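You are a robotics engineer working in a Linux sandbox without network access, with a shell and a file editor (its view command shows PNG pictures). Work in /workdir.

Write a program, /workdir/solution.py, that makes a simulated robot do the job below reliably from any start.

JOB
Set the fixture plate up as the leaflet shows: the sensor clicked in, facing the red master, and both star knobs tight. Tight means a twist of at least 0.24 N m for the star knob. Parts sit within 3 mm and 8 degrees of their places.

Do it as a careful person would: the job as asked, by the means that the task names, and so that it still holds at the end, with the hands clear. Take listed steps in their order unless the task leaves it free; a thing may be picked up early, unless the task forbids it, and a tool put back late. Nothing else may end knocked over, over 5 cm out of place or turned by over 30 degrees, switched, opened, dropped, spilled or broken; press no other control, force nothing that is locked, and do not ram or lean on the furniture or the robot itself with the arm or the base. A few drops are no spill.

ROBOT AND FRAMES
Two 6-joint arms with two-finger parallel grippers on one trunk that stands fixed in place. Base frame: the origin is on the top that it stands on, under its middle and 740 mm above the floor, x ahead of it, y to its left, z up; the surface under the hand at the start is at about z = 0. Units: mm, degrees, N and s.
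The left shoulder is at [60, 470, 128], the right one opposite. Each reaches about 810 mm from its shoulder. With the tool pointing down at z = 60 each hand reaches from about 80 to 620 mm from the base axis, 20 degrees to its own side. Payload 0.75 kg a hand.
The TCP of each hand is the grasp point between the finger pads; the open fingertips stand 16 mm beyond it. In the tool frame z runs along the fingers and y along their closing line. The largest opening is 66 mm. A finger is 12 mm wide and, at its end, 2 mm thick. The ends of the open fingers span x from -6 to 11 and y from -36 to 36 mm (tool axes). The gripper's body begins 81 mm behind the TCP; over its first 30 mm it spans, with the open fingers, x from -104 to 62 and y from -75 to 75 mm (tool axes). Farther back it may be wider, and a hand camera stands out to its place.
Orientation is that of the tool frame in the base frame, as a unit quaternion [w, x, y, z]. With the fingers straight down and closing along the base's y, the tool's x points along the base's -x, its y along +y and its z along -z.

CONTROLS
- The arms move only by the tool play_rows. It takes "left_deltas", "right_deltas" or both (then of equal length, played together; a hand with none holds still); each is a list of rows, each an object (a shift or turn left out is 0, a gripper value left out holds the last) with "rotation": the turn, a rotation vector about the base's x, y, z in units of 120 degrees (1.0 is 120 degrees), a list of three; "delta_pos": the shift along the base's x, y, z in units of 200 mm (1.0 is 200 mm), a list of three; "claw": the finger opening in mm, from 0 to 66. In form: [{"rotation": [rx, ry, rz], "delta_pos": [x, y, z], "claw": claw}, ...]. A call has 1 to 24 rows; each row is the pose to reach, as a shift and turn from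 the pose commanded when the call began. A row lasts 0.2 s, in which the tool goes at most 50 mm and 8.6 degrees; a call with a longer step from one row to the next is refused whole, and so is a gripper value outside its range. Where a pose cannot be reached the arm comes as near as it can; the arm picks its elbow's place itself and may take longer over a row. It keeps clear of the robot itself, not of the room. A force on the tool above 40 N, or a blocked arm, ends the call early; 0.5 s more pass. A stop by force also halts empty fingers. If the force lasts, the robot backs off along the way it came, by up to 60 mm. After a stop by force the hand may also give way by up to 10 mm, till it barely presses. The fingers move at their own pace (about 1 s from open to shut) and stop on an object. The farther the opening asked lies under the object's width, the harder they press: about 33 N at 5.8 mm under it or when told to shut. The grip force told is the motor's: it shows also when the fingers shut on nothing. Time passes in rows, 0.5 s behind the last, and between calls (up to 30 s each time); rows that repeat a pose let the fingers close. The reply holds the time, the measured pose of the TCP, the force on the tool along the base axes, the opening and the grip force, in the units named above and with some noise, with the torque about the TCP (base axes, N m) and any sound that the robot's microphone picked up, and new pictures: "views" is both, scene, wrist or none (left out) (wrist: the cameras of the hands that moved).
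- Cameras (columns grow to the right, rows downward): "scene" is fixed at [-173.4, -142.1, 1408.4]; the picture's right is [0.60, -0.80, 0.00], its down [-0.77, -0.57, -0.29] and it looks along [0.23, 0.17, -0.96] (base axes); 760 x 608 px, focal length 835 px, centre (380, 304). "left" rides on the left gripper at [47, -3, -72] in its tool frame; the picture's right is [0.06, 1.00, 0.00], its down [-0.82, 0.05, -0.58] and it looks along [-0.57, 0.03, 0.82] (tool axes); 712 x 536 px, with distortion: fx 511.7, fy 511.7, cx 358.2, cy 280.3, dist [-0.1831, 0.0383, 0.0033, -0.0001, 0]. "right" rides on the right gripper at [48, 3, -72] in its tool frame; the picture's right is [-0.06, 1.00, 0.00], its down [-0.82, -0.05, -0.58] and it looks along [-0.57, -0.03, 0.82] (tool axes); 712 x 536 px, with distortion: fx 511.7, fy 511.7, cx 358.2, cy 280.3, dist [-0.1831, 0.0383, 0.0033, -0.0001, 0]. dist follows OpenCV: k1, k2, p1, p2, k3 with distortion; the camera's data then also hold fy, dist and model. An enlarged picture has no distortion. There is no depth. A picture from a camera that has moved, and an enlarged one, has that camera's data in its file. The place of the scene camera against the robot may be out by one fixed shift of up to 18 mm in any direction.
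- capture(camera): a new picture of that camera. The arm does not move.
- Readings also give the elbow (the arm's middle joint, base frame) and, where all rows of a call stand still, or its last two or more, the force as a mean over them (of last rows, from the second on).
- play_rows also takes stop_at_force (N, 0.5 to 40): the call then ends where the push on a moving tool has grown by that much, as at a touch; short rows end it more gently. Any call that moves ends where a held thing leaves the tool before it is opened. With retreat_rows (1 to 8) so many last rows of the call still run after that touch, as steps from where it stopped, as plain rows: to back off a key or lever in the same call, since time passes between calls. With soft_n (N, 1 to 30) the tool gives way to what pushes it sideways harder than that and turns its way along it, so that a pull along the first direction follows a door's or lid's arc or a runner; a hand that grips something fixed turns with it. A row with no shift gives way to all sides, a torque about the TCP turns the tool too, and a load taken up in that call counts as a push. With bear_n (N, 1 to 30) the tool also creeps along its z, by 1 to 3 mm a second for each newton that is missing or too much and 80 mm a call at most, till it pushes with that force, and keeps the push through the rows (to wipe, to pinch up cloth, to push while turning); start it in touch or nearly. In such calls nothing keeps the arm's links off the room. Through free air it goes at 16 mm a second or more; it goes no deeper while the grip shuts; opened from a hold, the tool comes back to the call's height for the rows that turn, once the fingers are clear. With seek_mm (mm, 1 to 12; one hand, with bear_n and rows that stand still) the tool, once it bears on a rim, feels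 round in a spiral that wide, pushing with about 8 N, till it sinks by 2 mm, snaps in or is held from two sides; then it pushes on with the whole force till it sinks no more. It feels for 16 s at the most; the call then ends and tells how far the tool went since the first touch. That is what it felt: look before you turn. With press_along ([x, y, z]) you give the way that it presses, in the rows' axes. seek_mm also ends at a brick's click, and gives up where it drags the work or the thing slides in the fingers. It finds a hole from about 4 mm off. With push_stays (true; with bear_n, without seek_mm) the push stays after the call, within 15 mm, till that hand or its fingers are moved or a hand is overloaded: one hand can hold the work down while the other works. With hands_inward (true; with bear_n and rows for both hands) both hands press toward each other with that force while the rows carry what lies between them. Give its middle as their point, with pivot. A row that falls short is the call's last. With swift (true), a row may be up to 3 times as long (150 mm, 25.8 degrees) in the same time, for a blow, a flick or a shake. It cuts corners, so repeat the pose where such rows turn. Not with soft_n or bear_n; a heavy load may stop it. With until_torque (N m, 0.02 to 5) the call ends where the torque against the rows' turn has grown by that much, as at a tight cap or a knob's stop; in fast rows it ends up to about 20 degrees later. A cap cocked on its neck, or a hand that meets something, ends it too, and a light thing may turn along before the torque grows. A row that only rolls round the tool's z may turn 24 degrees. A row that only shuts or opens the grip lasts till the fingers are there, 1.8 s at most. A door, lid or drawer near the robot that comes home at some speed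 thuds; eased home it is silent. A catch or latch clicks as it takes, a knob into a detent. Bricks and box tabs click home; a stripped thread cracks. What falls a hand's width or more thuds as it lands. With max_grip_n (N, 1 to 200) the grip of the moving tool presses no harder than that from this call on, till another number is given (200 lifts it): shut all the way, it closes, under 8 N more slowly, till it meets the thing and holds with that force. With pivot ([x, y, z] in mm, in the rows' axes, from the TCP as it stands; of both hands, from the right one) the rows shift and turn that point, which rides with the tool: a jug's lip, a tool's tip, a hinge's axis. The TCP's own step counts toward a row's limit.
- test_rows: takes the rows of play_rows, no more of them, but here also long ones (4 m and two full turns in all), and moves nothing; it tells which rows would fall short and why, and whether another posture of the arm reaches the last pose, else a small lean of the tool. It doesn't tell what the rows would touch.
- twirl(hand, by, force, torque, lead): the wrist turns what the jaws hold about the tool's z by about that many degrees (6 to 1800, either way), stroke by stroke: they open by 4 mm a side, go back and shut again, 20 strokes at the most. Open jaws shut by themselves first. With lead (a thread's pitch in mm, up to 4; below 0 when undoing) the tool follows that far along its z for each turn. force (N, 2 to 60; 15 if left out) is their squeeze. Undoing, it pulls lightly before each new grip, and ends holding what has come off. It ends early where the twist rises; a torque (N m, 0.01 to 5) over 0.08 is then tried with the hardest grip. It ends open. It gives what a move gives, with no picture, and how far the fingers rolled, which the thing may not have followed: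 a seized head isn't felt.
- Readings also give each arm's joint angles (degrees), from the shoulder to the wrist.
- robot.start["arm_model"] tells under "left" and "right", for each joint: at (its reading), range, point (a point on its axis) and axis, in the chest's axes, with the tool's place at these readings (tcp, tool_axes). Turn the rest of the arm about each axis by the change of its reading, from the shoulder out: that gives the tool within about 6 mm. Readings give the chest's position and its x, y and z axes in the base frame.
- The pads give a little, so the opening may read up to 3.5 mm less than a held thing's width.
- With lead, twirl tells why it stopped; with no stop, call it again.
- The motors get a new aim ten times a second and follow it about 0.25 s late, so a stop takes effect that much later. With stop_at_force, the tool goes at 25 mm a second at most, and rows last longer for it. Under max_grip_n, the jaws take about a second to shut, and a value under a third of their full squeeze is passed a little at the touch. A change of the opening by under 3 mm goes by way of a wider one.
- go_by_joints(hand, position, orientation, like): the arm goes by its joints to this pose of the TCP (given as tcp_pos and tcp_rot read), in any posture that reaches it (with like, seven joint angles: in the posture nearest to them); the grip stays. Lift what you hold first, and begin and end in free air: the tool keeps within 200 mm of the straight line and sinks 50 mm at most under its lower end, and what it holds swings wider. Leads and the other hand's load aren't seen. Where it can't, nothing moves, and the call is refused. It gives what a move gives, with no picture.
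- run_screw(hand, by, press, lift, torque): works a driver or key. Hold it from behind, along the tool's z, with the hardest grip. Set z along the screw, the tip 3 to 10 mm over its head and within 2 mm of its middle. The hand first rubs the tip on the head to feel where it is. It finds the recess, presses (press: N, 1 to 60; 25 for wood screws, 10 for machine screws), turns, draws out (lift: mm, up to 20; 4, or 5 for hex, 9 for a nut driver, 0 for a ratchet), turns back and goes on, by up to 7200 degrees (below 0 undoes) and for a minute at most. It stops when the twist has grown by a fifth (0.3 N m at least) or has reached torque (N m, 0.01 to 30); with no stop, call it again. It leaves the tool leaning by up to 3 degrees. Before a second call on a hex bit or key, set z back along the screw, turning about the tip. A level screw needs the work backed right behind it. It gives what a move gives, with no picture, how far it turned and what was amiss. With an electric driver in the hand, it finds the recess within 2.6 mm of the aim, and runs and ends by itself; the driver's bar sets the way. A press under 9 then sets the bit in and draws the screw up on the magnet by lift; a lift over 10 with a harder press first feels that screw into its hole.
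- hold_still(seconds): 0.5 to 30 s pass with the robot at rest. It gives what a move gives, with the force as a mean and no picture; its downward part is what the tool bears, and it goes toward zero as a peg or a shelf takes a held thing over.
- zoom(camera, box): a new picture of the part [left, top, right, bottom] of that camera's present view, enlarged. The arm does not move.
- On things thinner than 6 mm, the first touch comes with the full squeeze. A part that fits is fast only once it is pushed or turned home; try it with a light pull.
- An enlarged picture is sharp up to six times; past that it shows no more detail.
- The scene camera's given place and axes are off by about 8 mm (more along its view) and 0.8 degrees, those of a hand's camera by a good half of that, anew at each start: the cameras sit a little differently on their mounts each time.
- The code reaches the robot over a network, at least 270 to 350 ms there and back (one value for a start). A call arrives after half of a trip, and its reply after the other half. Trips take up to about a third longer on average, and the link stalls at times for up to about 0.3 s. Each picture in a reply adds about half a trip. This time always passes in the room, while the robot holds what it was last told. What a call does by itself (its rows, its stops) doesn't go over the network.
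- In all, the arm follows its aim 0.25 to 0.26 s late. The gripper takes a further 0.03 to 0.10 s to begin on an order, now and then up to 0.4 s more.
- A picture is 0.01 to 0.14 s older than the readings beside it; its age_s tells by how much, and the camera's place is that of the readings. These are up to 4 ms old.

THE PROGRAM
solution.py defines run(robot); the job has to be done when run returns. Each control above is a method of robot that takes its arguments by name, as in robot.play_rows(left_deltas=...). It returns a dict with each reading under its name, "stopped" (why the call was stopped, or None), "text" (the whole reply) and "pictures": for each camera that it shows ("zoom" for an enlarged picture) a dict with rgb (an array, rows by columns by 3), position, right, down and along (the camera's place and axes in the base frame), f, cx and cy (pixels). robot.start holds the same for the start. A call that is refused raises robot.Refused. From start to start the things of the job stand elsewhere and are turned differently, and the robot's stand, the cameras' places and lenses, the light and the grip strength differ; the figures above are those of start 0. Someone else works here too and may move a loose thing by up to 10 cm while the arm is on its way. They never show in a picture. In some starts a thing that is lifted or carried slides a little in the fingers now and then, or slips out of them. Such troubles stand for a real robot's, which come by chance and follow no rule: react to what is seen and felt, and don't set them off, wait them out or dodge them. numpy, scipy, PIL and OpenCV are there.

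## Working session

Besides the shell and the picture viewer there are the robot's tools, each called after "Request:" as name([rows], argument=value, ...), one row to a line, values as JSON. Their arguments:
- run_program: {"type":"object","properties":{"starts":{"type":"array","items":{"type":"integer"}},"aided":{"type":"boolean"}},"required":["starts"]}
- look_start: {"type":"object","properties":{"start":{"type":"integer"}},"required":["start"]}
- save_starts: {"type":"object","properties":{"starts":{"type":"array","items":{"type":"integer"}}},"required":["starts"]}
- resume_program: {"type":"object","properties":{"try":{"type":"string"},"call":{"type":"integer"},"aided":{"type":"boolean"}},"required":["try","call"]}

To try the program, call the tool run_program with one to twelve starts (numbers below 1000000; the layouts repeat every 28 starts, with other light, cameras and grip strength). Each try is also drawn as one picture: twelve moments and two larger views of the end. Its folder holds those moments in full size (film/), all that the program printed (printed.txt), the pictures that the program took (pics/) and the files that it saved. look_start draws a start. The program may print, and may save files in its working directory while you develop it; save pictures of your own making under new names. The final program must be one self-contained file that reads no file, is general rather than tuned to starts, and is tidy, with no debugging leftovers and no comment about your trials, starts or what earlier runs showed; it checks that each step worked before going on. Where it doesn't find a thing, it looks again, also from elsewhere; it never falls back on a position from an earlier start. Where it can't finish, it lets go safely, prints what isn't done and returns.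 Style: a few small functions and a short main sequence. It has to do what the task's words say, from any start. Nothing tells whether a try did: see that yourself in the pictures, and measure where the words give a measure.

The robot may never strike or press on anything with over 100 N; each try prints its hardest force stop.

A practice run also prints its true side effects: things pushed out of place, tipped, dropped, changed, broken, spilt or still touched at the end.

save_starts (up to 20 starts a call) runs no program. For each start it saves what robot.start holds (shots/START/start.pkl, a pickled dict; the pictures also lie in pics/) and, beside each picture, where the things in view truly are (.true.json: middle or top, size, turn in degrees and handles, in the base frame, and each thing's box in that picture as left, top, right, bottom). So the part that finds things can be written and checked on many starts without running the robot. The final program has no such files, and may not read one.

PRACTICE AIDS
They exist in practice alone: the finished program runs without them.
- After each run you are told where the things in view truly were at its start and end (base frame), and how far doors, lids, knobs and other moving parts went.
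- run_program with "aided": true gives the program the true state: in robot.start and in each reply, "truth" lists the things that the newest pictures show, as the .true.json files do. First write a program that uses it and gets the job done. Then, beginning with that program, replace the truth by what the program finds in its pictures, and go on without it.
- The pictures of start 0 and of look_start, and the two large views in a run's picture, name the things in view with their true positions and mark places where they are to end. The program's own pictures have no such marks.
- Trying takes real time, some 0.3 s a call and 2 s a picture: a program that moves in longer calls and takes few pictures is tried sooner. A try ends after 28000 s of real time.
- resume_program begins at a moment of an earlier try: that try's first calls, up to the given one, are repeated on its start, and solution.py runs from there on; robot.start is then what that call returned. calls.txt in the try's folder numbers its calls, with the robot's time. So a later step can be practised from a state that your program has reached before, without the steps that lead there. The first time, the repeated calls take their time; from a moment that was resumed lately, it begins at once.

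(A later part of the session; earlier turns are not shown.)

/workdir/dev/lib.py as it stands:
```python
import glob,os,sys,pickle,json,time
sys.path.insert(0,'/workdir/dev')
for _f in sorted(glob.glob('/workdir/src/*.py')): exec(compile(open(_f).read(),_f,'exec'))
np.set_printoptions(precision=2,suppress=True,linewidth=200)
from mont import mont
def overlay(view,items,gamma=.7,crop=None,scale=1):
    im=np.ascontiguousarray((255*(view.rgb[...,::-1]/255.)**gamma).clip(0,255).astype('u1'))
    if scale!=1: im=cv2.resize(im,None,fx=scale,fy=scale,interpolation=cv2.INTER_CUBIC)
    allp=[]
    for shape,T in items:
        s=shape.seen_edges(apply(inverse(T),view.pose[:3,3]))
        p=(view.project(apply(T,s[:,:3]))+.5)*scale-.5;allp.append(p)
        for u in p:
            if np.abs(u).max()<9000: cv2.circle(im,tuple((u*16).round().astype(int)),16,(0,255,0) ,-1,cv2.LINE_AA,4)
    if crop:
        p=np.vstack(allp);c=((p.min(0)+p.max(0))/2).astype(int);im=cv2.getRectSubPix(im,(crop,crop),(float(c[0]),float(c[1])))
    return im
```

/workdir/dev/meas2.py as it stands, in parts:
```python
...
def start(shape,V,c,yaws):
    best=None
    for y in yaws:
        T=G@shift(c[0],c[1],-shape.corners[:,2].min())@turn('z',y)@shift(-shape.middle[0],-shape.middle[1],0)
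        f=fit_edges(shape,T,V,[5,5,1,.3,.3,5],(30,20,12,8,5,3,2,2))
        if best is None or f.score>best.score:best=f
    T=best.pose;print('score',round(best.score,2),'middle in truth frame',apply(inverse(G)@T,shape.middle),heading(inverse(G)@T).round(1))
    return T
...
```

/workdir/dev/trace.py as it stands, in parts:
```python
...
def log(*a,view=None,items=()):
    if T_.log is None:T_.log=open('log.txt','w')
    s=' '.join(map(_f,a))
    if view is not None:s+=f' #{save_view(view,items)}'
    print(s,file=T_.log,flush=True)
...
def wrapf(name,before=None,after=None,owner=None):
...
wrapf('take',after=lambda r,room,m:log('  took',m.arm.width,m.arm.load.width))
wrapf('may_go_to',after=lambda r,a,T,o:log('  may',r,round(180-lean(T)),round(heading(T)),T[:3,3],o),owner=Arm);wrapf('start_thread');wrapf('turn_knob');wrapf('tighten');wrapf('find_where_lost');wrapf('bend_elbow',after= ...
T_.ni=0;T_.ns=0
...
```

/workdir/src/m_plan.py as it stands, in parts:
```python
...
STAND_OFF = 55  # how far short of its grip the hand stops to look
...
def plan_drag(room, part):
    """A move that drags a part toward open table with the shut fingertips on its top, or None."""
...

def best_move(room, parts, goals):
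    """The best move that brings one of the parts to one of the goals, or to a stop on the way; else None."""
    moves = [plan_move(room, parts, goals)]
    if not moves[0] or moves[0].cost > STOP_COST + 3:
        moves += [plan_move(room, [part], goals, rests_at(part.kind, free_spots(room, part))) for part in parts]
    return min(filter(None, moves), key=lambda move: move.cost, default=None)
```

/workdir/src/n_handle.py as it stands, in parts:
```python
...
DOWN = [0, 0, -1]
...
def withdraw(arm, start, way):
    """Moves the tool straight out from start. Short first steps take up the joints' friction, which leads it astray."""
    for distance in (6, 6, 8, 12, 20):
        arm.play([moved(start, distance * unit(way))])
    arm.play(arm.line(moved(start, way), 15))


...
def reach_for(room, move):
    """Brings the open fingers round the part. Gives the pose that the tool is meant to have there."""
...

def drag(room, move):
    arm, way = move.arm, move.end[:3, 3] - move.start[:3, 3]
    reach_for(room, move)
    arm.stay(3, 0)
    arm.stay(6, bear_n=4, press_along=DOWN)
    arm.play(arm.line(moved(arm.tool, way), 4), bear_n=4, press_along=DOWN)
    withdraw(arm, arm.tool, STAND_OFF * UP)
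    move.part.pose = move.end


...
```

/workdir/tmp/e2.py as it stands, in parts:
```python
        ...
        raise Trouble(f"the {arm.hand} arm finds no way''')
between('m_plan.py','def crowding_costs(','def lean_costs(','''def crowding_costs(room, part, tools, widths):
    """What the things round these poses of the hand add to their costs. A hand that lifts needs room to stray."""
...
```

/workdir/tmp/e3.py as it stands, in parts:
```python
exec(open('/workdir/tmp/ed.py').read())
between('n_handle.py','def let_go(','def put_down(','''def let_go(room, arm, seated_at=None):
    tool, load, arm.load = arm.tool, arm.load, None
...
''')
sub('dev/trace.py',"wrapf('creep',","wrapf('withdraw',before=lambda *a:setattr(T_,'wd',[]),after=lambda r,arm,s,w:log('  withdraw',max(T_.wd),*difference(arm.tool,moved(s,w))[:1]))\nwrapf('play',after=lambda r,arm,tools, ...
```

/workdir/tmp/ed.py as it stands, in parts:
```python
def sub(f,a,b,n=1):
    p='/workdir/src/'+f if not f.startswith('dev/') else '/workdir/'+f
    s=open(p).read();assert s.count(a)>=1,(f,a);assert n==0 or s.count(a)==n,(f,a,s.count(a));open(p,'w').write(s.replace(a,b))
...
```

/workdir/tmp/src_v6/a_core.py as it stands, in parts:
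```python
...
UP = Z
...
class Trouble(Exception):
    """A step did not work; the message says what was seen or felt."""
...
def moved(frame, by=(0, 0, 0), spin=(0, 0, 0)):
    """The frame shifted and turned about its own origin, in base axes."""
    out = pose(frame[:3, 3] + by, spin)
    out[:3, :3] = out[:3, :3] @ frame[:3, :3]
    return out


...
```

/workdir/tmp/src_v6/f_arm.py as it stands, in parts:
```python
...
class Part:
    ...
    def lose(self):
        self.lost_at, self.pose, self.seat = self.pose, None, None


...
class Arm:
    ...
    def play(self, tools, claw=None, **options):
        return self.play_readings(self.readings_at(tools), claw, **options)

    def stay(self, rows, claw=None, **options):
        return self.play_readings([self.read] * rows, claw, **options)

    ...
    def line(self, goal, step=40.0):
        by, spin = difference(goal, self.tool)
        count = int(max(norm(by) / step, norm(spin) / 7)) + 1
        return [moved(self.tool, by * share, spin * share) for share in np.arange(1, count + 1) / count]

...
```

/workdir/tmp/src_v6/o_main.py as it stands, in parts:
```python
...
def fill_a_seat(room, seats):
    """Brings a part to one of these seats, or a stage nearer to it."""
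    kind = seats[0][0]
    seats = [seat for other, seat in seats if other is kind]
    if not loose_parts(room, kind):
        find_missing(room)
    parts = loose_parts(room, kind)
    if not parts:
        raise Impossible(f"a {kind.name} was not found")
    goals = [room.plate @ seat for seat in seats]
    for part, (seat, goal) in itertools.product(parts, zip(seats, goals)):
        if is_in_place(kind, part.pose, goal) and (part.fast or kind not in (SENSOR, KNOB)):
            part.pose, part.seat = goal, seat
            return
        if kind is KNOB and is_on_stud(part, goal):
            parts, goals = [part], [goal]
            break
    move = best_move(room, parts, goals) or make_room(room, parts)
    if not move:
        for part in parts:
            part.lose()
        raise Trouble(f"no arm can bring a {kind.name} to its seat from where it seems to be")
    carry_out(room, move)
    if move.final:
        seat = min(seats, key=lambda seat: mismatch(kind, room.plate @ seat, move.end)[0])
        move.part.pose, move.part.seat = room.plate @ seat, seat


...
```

Request:
run_program(starts=[130,125])

```text
start 130: the program ran to its end; ended at 783 s after 359 calls; force stops 0; side effects: none; picture: runs/026_start130/film.png
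truly, at the start (base frame, mm): rest pin middle [119.0, 283.0, 12.0], turned -114.0 degrees; rest pin middle [248.0, 265.0, 12.0], turned 138.0 degrees; rest pin middle [316.0, 236.0, 12.0], turned -44.0 degrees; heel post middle [72.0, 166.0, 27.0], turned -147.0 degrees; heel post middle [473.0, 312.0, 27.0], turned -35.0 degrees; orange corner locator middle [460.0, 424.0, 12.0], turned -11.0 degrees; blue corner locator middle [132.0, -60.0, 12.0], turned -49.0 degrees; blue corner locator middle [226.0, 545.0, 12.0], turned -69.0 degrees; blue corner locator middle [332.0, 255.0, 12.0], turned -32.0 degrees; sensor holder middle [275.0, 319.0, 14.0], turned -5.0 degrees; setting master middle [286.0, -330.0, 26.0], turned -23.0 degrees; clamp strap middle [352.0, -11.0, 6.0], turned -97.0 degrees; clamp strap middle [368.0, 98.0, 6.0], turned -50.0 degrees; part sensor middle [268.0, 457.0, 21.0], turned 3.0 degrees; star knob middle [28.0, -279.0, 13.0], turned 22.0 degrees; star knob middle [158.0, -166.0, 13.0], turned -116.0 degrees
truly, at the end (base frame, mm): rest pin middle [100.0, 276.0, 8.0], turned -104.0 degrees; rest pin middle [248.0, 265.0, 12.0], turned 138.0 degrees; rest pin middle [281.0, 228.0, 12.0], turned -43.0 degrees; heel post middle [104.0, 159.0, 9.0], turned -102.0 degrees; heel post middle [473.0, 312.0, 27.0], turned -35.0 degrees; orange corner locator middle [497.0, 423.0, 12.0], turned -11.0 degrees; blue corner locator middle [132.0, -60.0, 12.0], turned -49.0 degrees; blue corner locator middle [226.0, 545.0, 12.0], turned -69.0 degrees; blue corner locator middle [362.0, 272.0, 12.0], turned -33.0 degrees; sensor holder middle [288.0, 356.0, 14.0], turned 4.0 degrees; setting master middle [286.0, -330.0, 26.0], turned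 -23.0 degrees; clamp strap middle [379.0, 2.0, 6.0], turned -97.0 degrees; clamp strap middle [383.0, 121.0, 6.0], turned -51.0 degrees; part sensor middle [290.0, 457.0, 12.0], turned 179.0 degrees; star knob middle [63.0, -278.0, 13.0], turned 21.0 degrees; star knob middle [158.0, -166.0, 13.0], turned -116.0 degrees
rest pin 180 from [317. 237.  12.] want [-39. -10.   0.] got (array([-34.,  -9.,   0.]), 180)
blue corner locator 0 from [333. 256.  12.] want [35. 20.  0.] got (array([30., 18.,  0.]), 0)
clamp strap 0 from [370.  99.   6.] want [20. 35.  0.] got (array([15., 23.,  0.]), 0)
clamp strap 0 from [355. -10.   6.] want [35. 20.  0.] got (array([27., 13.,  0.]), 0)
rest pin 0 from [120. 282.  12.] want [-39.  10.   0.] got (array([-19.,  -7.,  -4.]), 90)
sensor holder 0 from [275. 319.  14.] want [20. 35.  0.] got (array([14., 37.,  0.]), 0)
orange corner locator 0 from [460. 426.  12.] want [40.  0.  0.] got (array([37., -0.,  0.]), 0)
sensor 0 from [268. 457.  21.] want [40.  0.  0.] got (array([22.,  0., -9.]), 90)
heel post 0 from [ 73. 165.  27.] want [40.  0.  0.] got (array([ 33.,  -7., -18.]), 90)
star knob 0 from [  31. -280.   12.] want [40.  0.  0.] got (array([36.,  1.,  0.]), 0)
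Not done: rest pin, rest pin, rest pin, orange corner locator, blue corner locator, blue corner locator, blue corner locator, sensor holder, sensor, heel post, heel post, master, clamp strap, clamp strap, star knob, star knob.

start 125: the program ran to its end; ended at 731 s after 343 calls; force stops 0; side effects: none; picture: runs/026_start125/film.png
truly, at the start (base frame, mm): rest pin middle [377.0, 44.0, 12.0], turned -36.0 degrees; rest pin middle [193.0, 16.0, 12.0], turned 99.0 degrees; rest pin middle [395.0, 201.0, 12.0], turned -17.0 degrees; heel post middle [197.0, -52.0, 9.0], turned -124.0 degrees; heel post middle [64.0, 58.0, 27.0], turned 169.0 degrees; orange corner locator middle [304.0, 232.0, 12.0], turned 78.0 degrees; blue corner locator middle [281.0, 342.0, 12.0], turned -155.0 degrees; blue corner locator middle [105.0, 222.0, 12.0], turned -168.0 degrees; blue corner locator middle [127.0, 362.0, 12.0], turned -132.0 degrees; sensor holder middle [450.0, 208.0, 14.0], turned -154.0 degrees; setting master middle [409.0, -464.0, 26.0], turned 151.0 degrees; clamp strap middle [182.0, -289.0, 6.0], turned -57.0 degrees; clamp strap middle [203.0, -143.0, 6.0], turned 85.0 degrees; part sensor middle [149.0, -67.0, 7.0], turned 108.0 degrees; star knob middle [287.0, -251.0, 13.0], turned -44.0 degrees; star knob middle [452.0, -155.0, 13.0], turned 149.0 degrees
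truly, at the end (base frame, mm): rest pin middle [432.0, 19.0, 8.0], turned -42.0 degrees; rest pin middle [193.0, 16.0, 12.0], turned 99.0 degrees; rest pin middle [395.0, 201.0, 12.0], turned -17.0 degrees; heel post middle [180.0, -17.0, 9.0], turned -125.0 degrees; heel post middle [70.0, 63.0, 9.0], turned 124.0 degrees; orange corner locator middle [327.0, 259.0, 12.0], turned 78.0 degrees; blue corner locator middle [281.0, 342.0, 12.0], turned -155.0 degrees; blue corner locator middle [105.0, 222.0, 12.0], turned -168.0 degrees; blue corner locator middle [101.0, 317.0, 12.0], turned -125.0 degrees; sensor holder middle [483.0, 214.0, 14.0], turned -178.0 degrees; setting master middle [409.0, -464.0, 26.0], turned 151.0 degrees; clamp strap middle [156.0, -284.0, 6.0], turned -55.0 degrees; clamp strap middle [183.0, -163.0, 6.0], turned 85.0 degrees; part sensor middle [121.0, -96.0, 7.0], turned 108.0 degrees; star knob middle [286.0, -287.0, 13.0], turned -44.0 degrees; star knob middle [452.0, -155.0, 13.0], turned 149.0 degrees
star knob 0 from [ 284. -254.   12.] want [  0. -40.   0.] got (array([  0., -35.,   0.]), 0)
rest pin 0 from [375.  41.  12.] want [28. 28.  0.] got (array([ 55., -25.,  -4.]), 90)
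trouble blue corner locator the blue corner locator is not seen where it was
heel post 90 from [194. -55.   9.] want [-20.  35.   0.] got (array([-17.,  33.,  -5.]), 89)
sensor 90 from [146. -70.   7.] want [-28. -28.   0.] got (array([-28., -29.,   0.]), 90)
clamp strap 0 from [ 200. -145.    6.] want [-28. -28.   0.] got (array([-20., -20.,   0.]), 0)
sensor holder 0 from [447. 204.  14.] want [39. 10.  0.] got (array([34.,  6.,  0.]), 0)
orange corner locator 0 from [301. 229.  12.] want [28. 28.  0.] got (array([24., 27.,  0.]), 0)
heel post 0 from [61. 56. 27.] want [28. 28.  0.] got (array([  7.,   4., -18.]), 90)
clamp strap 0 from [ 179. -291.    6.] want [-40.   0.   0.] got (array([-25.,   5.,   0.]), 0)
Not done: rest pin, rest pin, rest pin, orange corner locator, blue corner locator, blue corner locator, blue corner locator, sensor holder, sensor, heel post, heel post, master, clamp strap, clamp strap, star knob, star knob.
```

```bash
cd /workdir && python3 - <<'EOF'
exec(open('/workdir/tmp/ed.py').read())
sub('o_main.py','''    if not move:
        for part in parts:
            part.lose()
        raise Trouble(f"no arm can bring a {kind.name} to its seat from where it seems to be")
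''','''    if not move:
        drag_clear(room, parts)
        raise Trouble(f"no arm could bring a {kind.name} to its seat from where it was")
''')
sub('n_handle.py','''def drag(room, move):
    arm, way = move.arm, move.end[:3, 3] - move.start[:3, 3]
    reach_for(room, move)
    arm.stay(3, 0)
    arm.stay(6, bear_n=4, press_along=DOWN)
    arm.play(arm.line(moved(arm.tool, way), 4), bear_n=4, press_along=DOWN)
    withdraw(arm, arm.tool, STAND_OFF * UP)
    move.part.pose = move.end
''','''def drag_clear(room, parts):
    """Drags one of these parts out of its tight spot, if a hand can. They all have to be looked for anew."""
    move = cheapest_move(plan_drag(room, part) for part in parts)
    if move:
        arm, way = move.arm, move.end[:3, 3] - move.start[:3, 3]
        reach_for(room, move)
        arm.stay(3, 0)
        arm.stay(6, bear_n=4, press_along=DOWN)
        arm.play(arm.line(moved(arm.tool, way), 4), bear_n=4, press_along=DOWN)
        withdraw(arm, arm.tool, STAND_OFF * UP)
    for part in parts:
        part.lose()
''')
sub('m_plan.py','''def best_move(room, parts, goals):''','''def cheapest_move(moves):
    return min(filter(None, moves), key=lambda move: move.cost, default=None)


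def best_move(room, parts, goals):''')
sub('m_plan.py','''    return min(filter(None, moves), key=lambda move: move.cost, default=None)
''','''    return cheapest_move(moves)
''',2) if 0 else None
s=open('src/m_plan.py').read();a='    return min(filter(None, moves), key=lambda move: move.cost, default=None)\n';i=s.rindex(a);open('src/m_plan.py','w').write(s[:i]+'    return cheapest_move(moves)\n'+s[i+len(a):])
sub('dev/trace.py',"wrapf('turn_knob');","wrapf('turn_knob');wrapf('drag_clear',before=lambda *a:log('drag_clear'));")
EOF
grep -n "^!!" runs/025_start131/log.txt; grep -B14 -A16 "finds no way" runs/025_start131/log.txt | grep -v "alike\|may True" | cut -c1-210
```

```text
56:!! 504 Step 2: the left arm finds no way to [197. -97.  87.].
245:!! 1268 Step 6: the master does not sit in the fingers as it was taken.
349:!! 1643 Step 8: the star knob is not seen in its seat.
411:!! 1857 The fixture is set up.
  449 play_rows {'bear_n': 12, 'seek_mm': 3} [-0.2 0.8 -1.3] [-3.8 -0.2 0.7] F [2.6 -6.0 4.9] w 14.50 q6 -127.62 stopped in row 4 (left hand): it sank and bears again, or is held from two sides; the commanded p
  withdraw 3.90 [-2.7 -2.8 1.6]
  plate_in 0.70 253 [-0.4 0.0 0.2] [0.0 0.0 -0.0] #17
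  check_seated 0.73 45 [-0.2 -0.0 -1.3] [-0.1 -0.1 -0.0] #18
check 0.72/96 0.78/124 0.70/96
== 465 orange corner locator left final 5.21 [60.8 191.7 0.0] 0 > [209.3 -92.2 32.0] 0 tilt 22 22 w 34
  sight 0.65 209 [0.2 -0.3 0.3] [-0.4 -0.3 -0.0] #19
  sight 0.72 186 [-0.1 -0.0 -0.7] [-0.0 0.3 0.0] #20
  creep [-0.1 -0.3 0.3] [-0.2 -0.2 -0.0]
  withdraw 3.70 [-0.5 -0.2 -0.9]
  took 33.10 33.10
!! 504 Step 2: the left arm finds no way to [197. -97.  87.].
put_aside
  creep [-0.5 0.6 -3.2] [0.3 0.1 0.3]
  540 play_rows {'bear_n': 2} F [-0.2 3.7 6.1] w 33.10 q6 -46.78 None 
  withdraw 2.40 [-0.5 -0.7 -1.1]
== 553 orange corner locator right final 2.24 [92.2 63.6 0.0] 0 > [209.3 -92.2 32.0] 0 tilt 8 8 w 34
  sight 0.77 220 [-0.1 0.8 -0.1] [-0.5 -0.4 0.4] #21
  sight 0.76 217 [0.1 -0.1 0.2] [-0.1 -0.2 -0.0] #22
  creep [-0.3 0.1 -3.3] [-1.0 0.1 -0.0]
  withdraw 1.40 [0.2 1.1 0.1]
  took 32.90 32.90
  measure_load 0.69 155 [1.9 0.3 -0.4] [-0.5 -1.1 0.7] #23
  plate_in 0.56 374 [0.4 0.1 0.2] [0.0 0.1 -0.0] #24
```

```bash
cd /workdir && grep -B10 -A22 "does not sit in the fingers" runs/025_start131/log.txt | grep -v "alike\|may True" | cut -c1-190; echo ......; grep -B8 -A8 "not seen in its seat" runs/025_start131/log.txt | grep -v "alike\|may True" | cut -c1-150
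```

```text
== 1233 master right final 0.23 [128.0 -328.1 0.0] 0 > [250.5 -148.9 44.0] 0 tilt 8 8 w 28
  sight 0.76 188 [0.1 0.2 -0.2] [0.1 0.1 -0.2] #76
  sight 0.75 164 [0.1 0.3 0.2] [-0.1 0.1 -0.0] #77
  creep [0.6 0.3 0.1] [0.0 0.1 0.1]
  withdraw 5.00 [-2.3 -4.5 -2.5]
  took 27.60 26.60
  measure_load 0.16 137 [-3.5 1.0 -1.0] [-0.1 -0.4 0.2] #78
!! 1268 Step 6: the master does not sit in the fingers as it was taken.
put_aside
  creep [-0.1 0.6 0.9] [-0.2 0.0 0.3]
  1287 play_rows {'bear_n': 2} [-175.6 -109.4 -40.8] [0.0 -0.1 -179.3] F [-0.6 1.8 1.0] w 26.60 q6 -71.60 None 
  withdraw 3.70 [0.7 1.5 -0.7]
== 1296 master right final 0.05 [80.1 -259.7 3.7] 0 > [250.5 -148.9 44.0] 0 tilt 0 0 w 28
  sight 0.78 177 [0.6 -0.3 -3.6] [-0.0 0.1 -2.1] #79
  sight 0.74 172 [-0.1 0.3 0.0] [-0.0 -0.0 -0.0] #80
  creep [-0.5 -0.2 0.3] [-0.0 0.1 -0.0]
  withdraw 4.90 [-0.3 0.6 -1.5]
  took 26.60 26.60
  measure_load 0.71 106 [0.7 0.4 -0.3] [-0.6 -0.1 0.3] #81
  plate_in 0.73 240 [0.3 0.3 0.3] [-0.0 0.0 0.1] #82
  creep [0.2 -0.2 0.9] [0.4 -0.1 0.2]
  1338 play_rows {'bear_n': 4} [0.0 -0.6 -0.3] [0.4 -0.0 0.1] F [-0.6 -0.5 3.2] w 26.60 q6 130.06 None 
  1340 play_rows {'bear_n': 12} [0.7 0.5 -0.7] [0.9 -0.4 0.0] F [-0.5 -1.4 9.7] w 26.60 q6 130.21 None 
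  withdraw 3.20 [0.1 1.6 -1.1]
  plate_in 0.67 587 [0.2 0.1 0.3] [0.1 0.0 0.0] #83
  check_seated 0.77 180 [0.3 0.5 -0.8] [-0.1 -0.0 0.2] #84
check 0.00/0 0.00/0 0.00/0 0.85/332 0.74/306 0.66/330 0.76/333 0.67/433 0.82/303 0.71/254 0.82/518
== 1359 clamp strap right final 2.09 [140.9 -131.4 0.0] 0 > [250.9 -76.9 64.0] 0 tilt 0 0 w 22
......
  1628 play_rows {'until_torque': 0.4} [-0.6 0.2 4.2] [-0.2 -0.7 -39.4] F [0.1 0.7 0.7] T -0.07 w 26.70 q6 -108.80 stopped in row 4 (right hand): the 
  1629 play_rows {'max_grip_n': 200} [-0.8 0.2 4.2] [-0.3 -0.6 -39.0] F [0.9 1.1 -0.1] w 44.10 q6 -109.32 None 
  1631 play_rows {'max_grip_n': 200} [-0.9 0.2 4.2] [-0.3 -0.6 -39.0] F [-0.9 -2.8 -0.8] T -0.04 w 26.80 q6 -109.31 None 
  1633 play_rows {'until_torque': 0.4} [-0.9 0.2 4.2] [-0.2 -0.7 -41.8] F [-0.4 1.3 0.2] T -0.18 w 26.80 q6 -106.39 stopped in row 4 (right hand): the
  1634 play_rows {'max_grip_n': 200} [-1.1 0.3 4.1] [-0.3 -0.6 -40.2] F [-0.4 2.1 0.2] w 43.80 q6 -108.02 None 
  withdraw 2.30 [1.2 2.0 -0.1]
  plate_in 0.56 496 [0.6 0.7 -0.8] [-0.2 0.1 -0.1] #101
  check_seated 0.63 119 [0.5 -0.9 2.7] [0.5 -1.0 18.1] #102
!! 1643 Step 8: the star knob is not seen in its seat.
   lost? 0.66 190
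   lost? 0.67 198
   lost? 0.65 177
   lost? 0.40 200
   lost? 0.66 198
   lost? 0.67 197
   lost? 0.65 179
   lost? 0.42 200
```

```bash
cd /workdir && cat dev/vw.py | head -30; python3 dev/vw.py 025_start131 0,0,712,536 2 0.9 78 81 102 77 2>&1 | tail -3; grep -h "check_seated" runs/025_*/log.txt | awk '{print}' | wc -l; for r in runs/025_*; do grep -A3 "max_grip_n': 200" $r/log.txt | grep check_seated | cut -c1-80; done
```

```text
exec(open('/workdir/dev/lib.py').read())
NAME={k.name:k.shape for k in KINDS_BY_CLARITY};NAME['plate']=PLATE
def getv(run,i):
    run=glob.glob(f'/workdir/runs/{run}*')[0] if not os.path.isdir(f'/workdir/runs/{run}') else f'/workdir/runs/{run}'
    D=pickle.load(open(f'{run}/v{i:03d}.pkl','rb'));v=View(dict(rgb=cv2.imread(f'{run}/v{i:03d}.png')[...,::-1],f=D['f'],cx=D['centre'][0]+.5,cy=D['centre'][1]+.5),D['pose'])
    v.blind=cv2.imdecode(D['blind'],0);v.arm=type('A',(),dict(wood=D['wood']));v.D=D;return v,[(NAME[n],T) for n,T in D['items']]
if __name__=='__main__':
    run,crop,cols,scale=sys.argv[1],int(sys.argv[2]),int(sys.argv[3]),float(sys.argv[4]);ims=[]
    for i in sys.argv[5:]:
        v,it=getv(run,int(i));ims.append(overlay(v,it,.8,crop if it and crop else None))
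    mont(ims,cols,'/workdir/tmp/m.png',scale,sys.argv[5:])
    run,crop,cols,scale=sys.argv[1],int(sys.argv[2]),int(sys.argv[3]),float(sys.argv[4]);ims=[]
                                    ~~~^^^^^^^^^^^^^
ValueError: invalid literal for int() with base 10: '0,0,712,536'
177
  check_seated 0.61 96 [0.3 -1.2 1.9] [-0.3 -0.5 18.5] #94
  check_seated 0.61 104 [0.3 -0.7 1.6] [-0.1 -0.6 18.2] #100
  check_seated 0.67 112 [0.8 0.0 0.9] [-0.4 -0.4 15.1] #94
  check_seated 0.68 115 [-0.4 -0.4 0.0] [-0.4 -0.3 14.7] #100
  check_seated 0.52 100 [-0.4 -0.3 0.9] [0.1 0.1 19.0] #96
  check_seated 0.60 104 [0.2 -0.6 0.5] [-0.5 -0.1 20.4] #102
  check_seated 0.65 101 [0.8 0.0 1.0] [-0.3 -0.9 15.5] #95
  check_seated 0.63 105 [0.7 -0.3 1.6] [-0.5 -0.5 15.9] #101
  check_seated 0.55 96 [-0.3 0.4 -1.4] [0.3 -0.1 27.0] #101
  check_seated 0.65 109 [-0.6 -1.1 1.2] [-0.2 -0.2 14.3] #110
  check_seated 0.62 117 [0.4 -0.5 0.9] [0.3 -0.5 19.7] #91
  check_seated 0.61 99 [-0.7 -0.4 0.7] [0.7 -0.0 16.1] #100
  check_seated 0.63 119 [0.5 -0.9 2.7] [0.5 -1.0 18.1] #102
  check_seated 0.65 121 [0.3 -1.0 0.8] [-0.4 -0.4 19.1] #108
  check_seated 0.60 115 [0.0 -0.6 1.0] [-0.5 -0.2 20.0] #95
  check_seated 0.59 99 [-0.5 -0.0 -1.4] [0.1 0.3 15.7] #104
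  check_seated 0.59 108 [0.8 0.2 1.4] [-1.0 -0.2 18.2] #94
  check_seated 0.66 109 [-0.5 -0.8 0.6] [-0.2 -0.1 17.5] #100
  check_seated 0.57 94 [0.2 0.1 -0.7] [-0.0 0.1 18.0] #92
  check_seated 0.59 96 [0.4 -0.2 0.4] [-0.1 0.3 17.8] #98
  check_seated 0.61 97 [0.4 0.2 2.0] [-0.2 -0.3 17.7] #96
  check_seated 0.55 113 [-0.3 0.7 -1.9] [1.3 0.9 16.1] #105
```

```bash
cd /workdir && python3 dev/vw.py 025_start131 0 2 0.8 78 81 102 77 2>&1 | tail -3; cat src/e_view.py | sed -n 60,133p
```

```text
            points = points[(points - self.pose[:3, 3]) @ self.pose[:3, 2] > 10]
            if len(points) > 2:
                pixels = self.project(points).clip(-20000, 20000).round().astype(np.int32)
                cv2.fillConvexPoly(mask, cv2.convexHull(pixels), 1)
        return mask

    def nearest_edges(self, pixels, normals, reach):
        """How far along its normal each pixel has a clear edge, and whether it has one."""
        steps = np.arange(-np.ceil(reach) - 2, np.ceil(reach) + 3)
        along = normals[:, None, ::-1] * [1, -1]
        lines = pixels[:, None] + normals[:, None] * steps[:, None]
        profile = np.mean([cv2.remap(self.rgb, (lines + side * along).astype(np.float32), None, cv2.INTER_LINEAR,
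                                     borderMode=cv2.BORDER_REPLICATE) for side in (-1.2, 0, 1.2)], 0)
        slope = norm(profile[:, 2:] - profile[:, :-2])
        before, here, after = slope[:, :-2], slope[:, 1:-1], slope[:, 2:]
        strength = here / (norm(profile[:, 2:-2]) * 0.03 + 5)
        offsets = steps[2:-2] + 0.5 * (after - before) / np.maximum(2 * here - before - after, 1e-6)
        peak = (here >= before) & (here > after) & (strength > 1) & (np.abs(offsets) < reach)
        merit = np.where(peak, np.sqrt(strength) * np.exp(-1.5 * np.minimum(np.abs(offsets / reach), 2) ** 2), 0)
        best = np.arange(len(pixels)), merit.argmax(1)
        return np.where(peak[best], offsets[best], 0), peak[best]


def match_edges(shape, where, view, reach, blockers, slip):
    """For the shape's edge samples in view: the way to the picture's edge in pixels, whether there is one, and
    how that way shrinks with a shift (mm) and a turn (degrees) of the shape and with a slip of the picture."""
    eye = view.pose[:3, 3]
    samples = shape.seen_edges(apply(inverse(where), eye))
    points, directions = apply(where, samples[:, :3]), samples[:, 3:6] @ where[:3, :3].T
    pixels = view.project(points)
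    along = view.project(points + 0.1 * directions) - pixels
    depth = (points - eye) @ view.pose[:3, 2]
    keep = view.shows(pixels) & (norm(along) * depth > 0.03 * view.f)
    for other, at in blockers:
        keep &= ~other.hides(apply(inverse(at), points), apply(inverse(at), eye))
    if not keep.any():
        return np.zeros(0), np.zeros(0, bool), np.zeros((0, 6)), np.zeros((0, 2))
    points, pixels, normals = points[keep], pixels[keep], unit(along[keep, ::-1] * [1, -1])
    offsets, found = view.nearest_edges(pixels + slip, normals, reach)
    rate = np.c_[view.f * normals, -(normals * (pixels - view.centre)).sum(1)] @ view.pose[:3, :3].T
    rate /= depth[keep, None]
    return offsets, found, np.c_[rate, np.radians(np.cross(points - apply(where, shape.middle), rate))], normals


@dataclass
class Fit:
    pose: np.ndarray
    score: float
    samples: int


def fit_edges(shape, start, views, spread, reaches=(8, 5, 3, 2, 1.5, 1.5), axes=np.eye(3), blockers=(), slack=0.0):
    """The pose at which the shape's edges lie best on those of the pictures.

    spread tells how far it may lie from start: three shifts and three turns along the given axes.
    slack tells by how many pixels each picture may be out.
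    The score is the share of the shape's edges that the pictures bear out."""
    both = np.kron(np.eye(2), axes)
    slack = np.repeat(np.broadcast_to(slack, len(views)), 2) + 1e-3
    prior = block_diag(both @ np.diag(1 / np.square(spread, dtype=float)) @ both.T, np.diag(slack ** -2))
    centred, change = start @ shift(*shape.middle), np.zeros(len(prior))
    for reach in reaches:
        where = moved(centred, change[:3], change[3:6]) @ shift(*-shape.middle)
        offsets, found, rates, normals = zip(*(match_edges(shape, where, view, reach, blockers, slip)
                                               for view, slip in zip(views, change[6:].reshape(-1, 2))))
        offsets, found = np.concatenate(offsets), np.concatenate(found)
        rates, step = np.c_[np.vstack(rates), block_diag(*normals)], np.zeros(len(prior))
        for _ in range(4):
            weights = found / (1 + ((offsets - rates @ step) / (0.25 * reach)) ** 2) / (0.7 * reach) ** 2
            step = np.linalg.solve(rates.T @ (rates * weights[:, None]) + prior,
                                   rates.T @ (weights * offsets) - prior @ change)
        change = change + step
    score = (found * np.exp(-0.5 * (offsets - rates @ step) ** 2 / 0.7 ** 2)).sum() / (len(found) + 10)
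    return Fit(moved(centred, change[:3], change[3:6]) @ shift(*-shape.middle), score, len(found))
```

View /workdir/tmp/m.png

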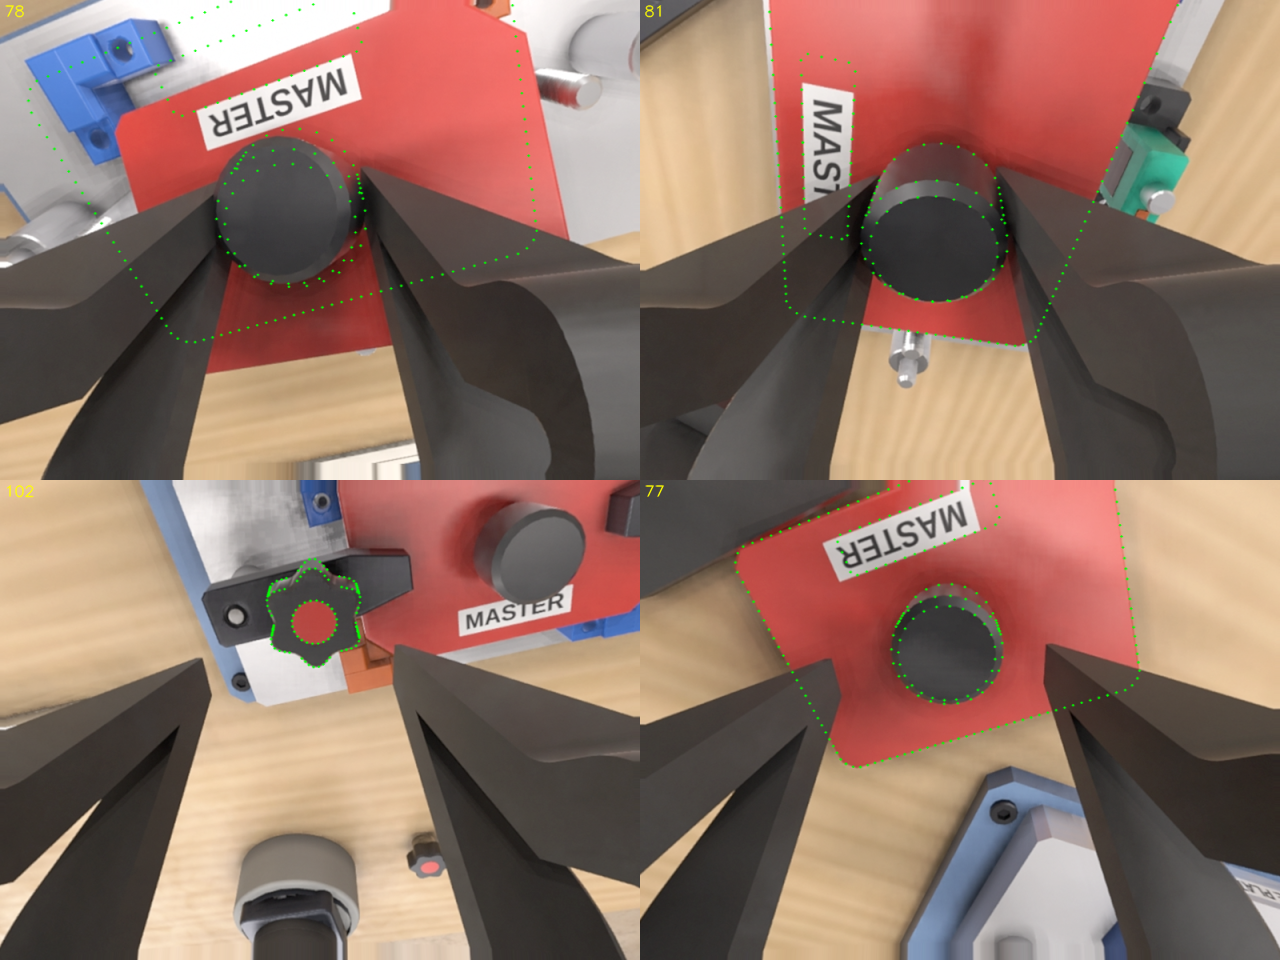

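```bash
cd /workdir && cat src/b_kin.py && sed -n 1,99p src/c_shape.py && sed -n 1,59p src/e_view.py
```

```text
# ---------------------------------------------------------------- kinematics

UPPER_ARM, FOREARM, WRIST_TO_TCP = np.array([59.55, 300.0]), 300.0, 199.8
JOINT_LOW = np.array([-170, -95, 32, -160, 15, -168])
JOINT_HIGH = np.array([170, 65, 165, 160, 120, 168])
JOINT_SIGNS = np.array([-1, 1, 1, -1, 1, -1])  # of the robot's own readings
EASY_ELBOW = 52  # with a straighter elbow, the arm's lag can take its aim out of reach
# Spread of an arm's errors: joint zeros, camera shift, camera turn, foot shift, links, skew of axes, foot tilt.
ERROR_SPREAD = np.r_[1.5, 1, 1, 3, 3, 3, [4] * 3, [0.45] * 3, [2] * 3, [0.7] * 2, [0.1] * 4, [0.3] * 2]
NO_ERRORS = np.zeros(len(ERROR_SPREAD))


def chain(shoulder, joints, errors=NO_ERRORS):
    """The frames of the elbow, the wrist and the tool at these joint angles."""
    q = np.moveaxis(joints + errors[:6], -1, 0)
    foot, links, skew, tilt = np.split(errors[12:], [3, 5, 9])
    elbow = (shift(*(shoulder + foot)) @ turn("x", tilt[0]) @ turn("y", tilt[1]) @ turn("z", q[0])
             @ turn("x", skew[0]) @ turn("y", q[1]) @ shift(UPPER_ARM[0], 0, UPPER_ARM[1] + links[0]))
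    wrist = elbow @ turn("x", skew[1]) @ turn("y", q[2]) @ shift(z=FOREARM + links[1])
    tool = (wrist @ turn("z", q[3]) @ turn("x", skew[2]) @ turn("y", q[4]) @ turn("x", skew[3])
            @ turn("z", q[5]) @ shift(z=WRIST_TO_TCP))
    return elbow, wrist, tool


def solve_joints(shoulder, tool):
    """The joint angles, elbow up, of an arm without errors. Too far a pose gives a straight arm."""
    wrist = tool[..., :3, 3] - WRIST_TO_TCP * tool[..., :3, 2] - shoulder
    out, upper = norm(wrist[..., :2]), norm(UPPER_ARM)
    crank = np.arctan2(*UPPER_ARM)
    bend = np.arccos(np.clip((norm(wrist) ** 2 - upper ** 2 - FOREARM ** 2) / (2 * upper * FOREARM), -1, 1))
    rise = np.arctan2(out, wrist[..., 2]) - np.arctan2(FOREARM * np.sin(bend), upper + FOREARM * np.cos(bend))
    q1, q2, q3 = np.degrees([np.arctan2(wrist[..., 1], wrist[..., 0]), rise - crank, bend + crank])
    rest = turn("y", -q2 - q3) @ turn("z", -q1) @ tool
    q4, q5, q6 = np.degrees([np.arctan2(rest[..., 1, 2], rest[..., 0, 2]),
                             np.arccos(np.clip(rest[..., 2, 2], -1, 1)),
                             np.arctan2(rest[..., 2, 1], -rest[..., 2, 0])])
    return np.stack([q1, q2, q3, q4, q5, q6], -1)


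def joint_room(joints):
    """How many degrees the nearest joint is from its limit."""
    return np.minimum(joints - JOINT_LOW, JOINT_HIGH - joints).min(-1)


def read_pose(reply, hand):
    w, x, y, z = reply[hand + "_tcp_rot"]
    return pose(reply[hand + "_tcp_pos"], Rotation.from_quat([x, y, z, w]).as_rotvec(degrees=True))


def camera_pose(picture):
    axes = Rotation.from_matrix(np.array([picture["right"], picture["down"], picture["along"]]).T)
    return pose(picture["position"], axes.as_rotvec(degrees=True))


# ---------------------------------------------------------------- shapes

def ring(radius, z=0.0, x=0.0, y=0.0, sides=24):
    angle = np.arange(sides) * 2 * np.pi / sides
    return np.c_[x + radius * np.cos(angle), y + radius * np.sin(angle), np.full(sides, z)]


def oblong(x0, x1, y0, y1, z=0.0, cut=0.0):
    """A rectangle at height z with its corners cut off."""
    corners = [(x0, y0 + cut), (x0 + cut, y0), (x1 - cut, y0), (x1, y0 + cut),
               (x1, y1 - cut), (x1 - cut, y1), (x0 + cut, y1), (x0, y1 - cut)]
    return np.c_[corners[::1 if cut else 2], np.full(8 if cut else 4, z)]


def prism(outline, z0, z1):
    return np.vstack([np.c_[np.array(outline)[:, :2], np.full(len(outline), z)] for z in (z0, z1)])


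def box(x0, x1, y0, y1, z0, z1, cut=0.0):
    return prism(oblong(x0, x1, y0, y1, cut=cut), z0, z1)


def turned(*profile, x=0.0, y=0.0, sides=24):
    """The corners of a round body, from pairs of radius and height."""
    return np.vstack([ring(radius, z, x, y, sides) for radius, z in profile])


def edge_samples(start, end, normal_a, normal_b, step):
    """Rows of point, direction and the normals of the two faces that meet there."""
    count = max(1, round(norm(end - start) / step))
    points = start + (np.arange(count)[:, None] + 0.5) / count * (end - start)
    return np.hstack([points, np.tile(np.r_[unit(end - start), normal_a, normal_b], (count, 1))])


class Solid:
    """A convex body, given by its corners."""

    def __init__(self, corners):
        self.hull = ConvexHull(corners)
        self.corners = corners[self.hull.vertices]
        self.planes = np.unique(self.hull.equations.round(5) + 0.0, axis=0)
        self.middle = (corners.min(0) + corners.max(0)) / 2
        self.radius = norm(corners - self.middle).max()
        self.frame = np.vstack([self.corners, self.edges(max(3.0, self.radius / 12))[:, :3]])

    def edges(self, step):
        hull, normals = self.hull, self.hull.equations[:, :3]
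        return np.vstack([
            edge_samples(*hull.points[np.delete(hull.simplices[a], k)], normals[a], normals[b], step)
            for a, others in enumerate(hull.neighbors) for k, b in enumerate(others)
            if a < b and normals[a] @ normals[b] < 0.9999])

    def distance(self, points):
        """A lower bound of each point's distance from the body; below zero inside it."""
        return (points @ self.planes[:, :3].T + self.planes[:, 3]).max(-1)

    def hides(self, points, eye):
        """Which points have this body between them and the eye."""
        height = points @ self.planes[:, :3].T + self.planes[:, 3] + 0.05
        rate = self.planes[:, :3] @ eye + self.planes[:, 3] + 0.05 - height
        at = -height / np.where(np.abs(rate) < 1e-9, 1e-9, rate)
        return np.where(rate < 0, at, 0).max(-1) < np.where(rate >= 0, at, 1).min(-1)


class Shape:
    """Convex solids that touch one another, and outlines (holes, labels) drawn on their faces."""

    def __init__(self, solids, marks=(), step=1.5):
        self.solids, self.marks = solids, marks
        self.corners = np.vstack([solid.corners for solid in solids])
        self.middle = (self.corners.min(0) + self.corners.max(0)) / 2
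        self.radius = norm(self.corners - self.middle).max()
        rows = []
        for solid in solids:
            samples = solid.edges(step)
            for other in solids:
                if other is not solid:
                    samples = samples[other.distance(samples[:, :3]) > 0.02]
            rows.append(samples)
        for outline in marks:
            normal = unit(np.cross(outline[1] - outline[0], outline[2] - outline[1]))
            rows += [edge_samples(a, b, normal, -normal, step) for a, b in zip(outline, np.roll(outline, -1, 0))]
        self.samples = np.vstack(rows)
        self.is_mark = (self.samples[:, 6:9] * self.samples[:, 9:]).sum(1) < -0.999

    def seen_edges(self, eye):
        """The samples on outlines and sharp creases that show from eye, given in the shape's frame."""
        points, normal_a, normal_b = self.samples[:, :3], self.samples[:, 6:9], self.samples[:, 9:]
        sight = unit(eye - points)
        a, b = (sight * normal_a).sum(1), (sight * normal_b).sum(1)
        crease = (np.minimum(a, b) > 0) & ((normal_a * normal_b).sum(1) < 0.8)
        samples = self.samples[np.where(self.is_mark, a > 0.15, (a * b < 0) | crease)]
        return samples[~self.hides(samples[:, :3], eye)]

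    def hides(self, points, eye):
        hidden, rays = np.zeros(len(points), bool), unit(points - eye)
        for solid in self.solids:


# ---------------------------------------------------------------- pictures

def pick(image, pixels):
    x, y = np.moveaxis(np.clip(pixels, 0, np.array(image.shape[1::-1]) - 1).round().astype(int), -1, 0)
    return image[y, x]


class View:
    """A picture without distortion, and the pose that its camera had."""

    maps = {}

    def __init__(self, picture, where):
        self.pose, self.f = where, picture["f"]
        self.centre = np.array([picture["cx"], picture["cy"]]) - 0.5
        self.rgb = np.ascontiguousarray(picture["rgb"], np.uint8)
        self.blind = np.zeros(self.rgb.shape[:2], np.uint8)
        if "dist" in picture:
            self.straighten(picture["dist"])
        self.blind[:3] = self.blind[-3:] = self.blind[:, :3] = self.blind[:, -3:] = 1
        self.border = self.blind

    def straighten(self, distortion, margin=(44, 32)):
        key = (self.f, *self.centre, *distortion)
        if key not in self.maps:
            old, new = (np.array([[self.f, 0, x], [0, self.f, y], [0, 0, 1]])
                        for x, y in (self.centre, self.centre + margin))
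            size = tuple(np.array(self.blind.shape[::-1]) + 2 * np.array(margin))
            self.maps[key] = cv2.initUndistortRectifyMap(old, np.array(distortion), None, new, size, cv2.CV_32FC1)
        self.rgb = cv2.remap(self.rgb, *self.maps[key], cv2.INTER_CUBIC, borderMode=cv2.BORDER_REPLICATE)
        self.blind = cv2.remap(self.blind, *self.maps[key], cv2.INTER_NEAREST, borderValue=1)
        self.centre = self.centre + margin

    def colours(self):
        return colour_map(self)

    def project(self, points):
        local = (points - self.pose[:3, 3]) @ self.pose[:3, :3]
        return self.centre + self.f * local[..., :2] / np.maximum(local[..., 2:], 1.0)

    def rays(self, pixels):
        flat = (np.asarray(pixels, float) - self.centre) / self.f
        return np.concatenate([flat, np.ones_like(flat[..., :1])], -1) @ self.pose[:3, :3].T

    def at_height(self, pixels, z):
        rays = self.rays(pixels)
        return self.pose[:3, 3] + rays * ((z - self.pose[2, 3]) / np.minimum(rays[..., 2], -0.02))[..., None]

    def shows(self, pixels):
        return pick(self.blind, pixels) == 0

    def outline(self, shape, where):
        """The shape's silhouette as a mask."""
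        mask = np.zeros_like(self.blind)
        for solid in shape.solids:
            points = apply(where, solid.frame)
```

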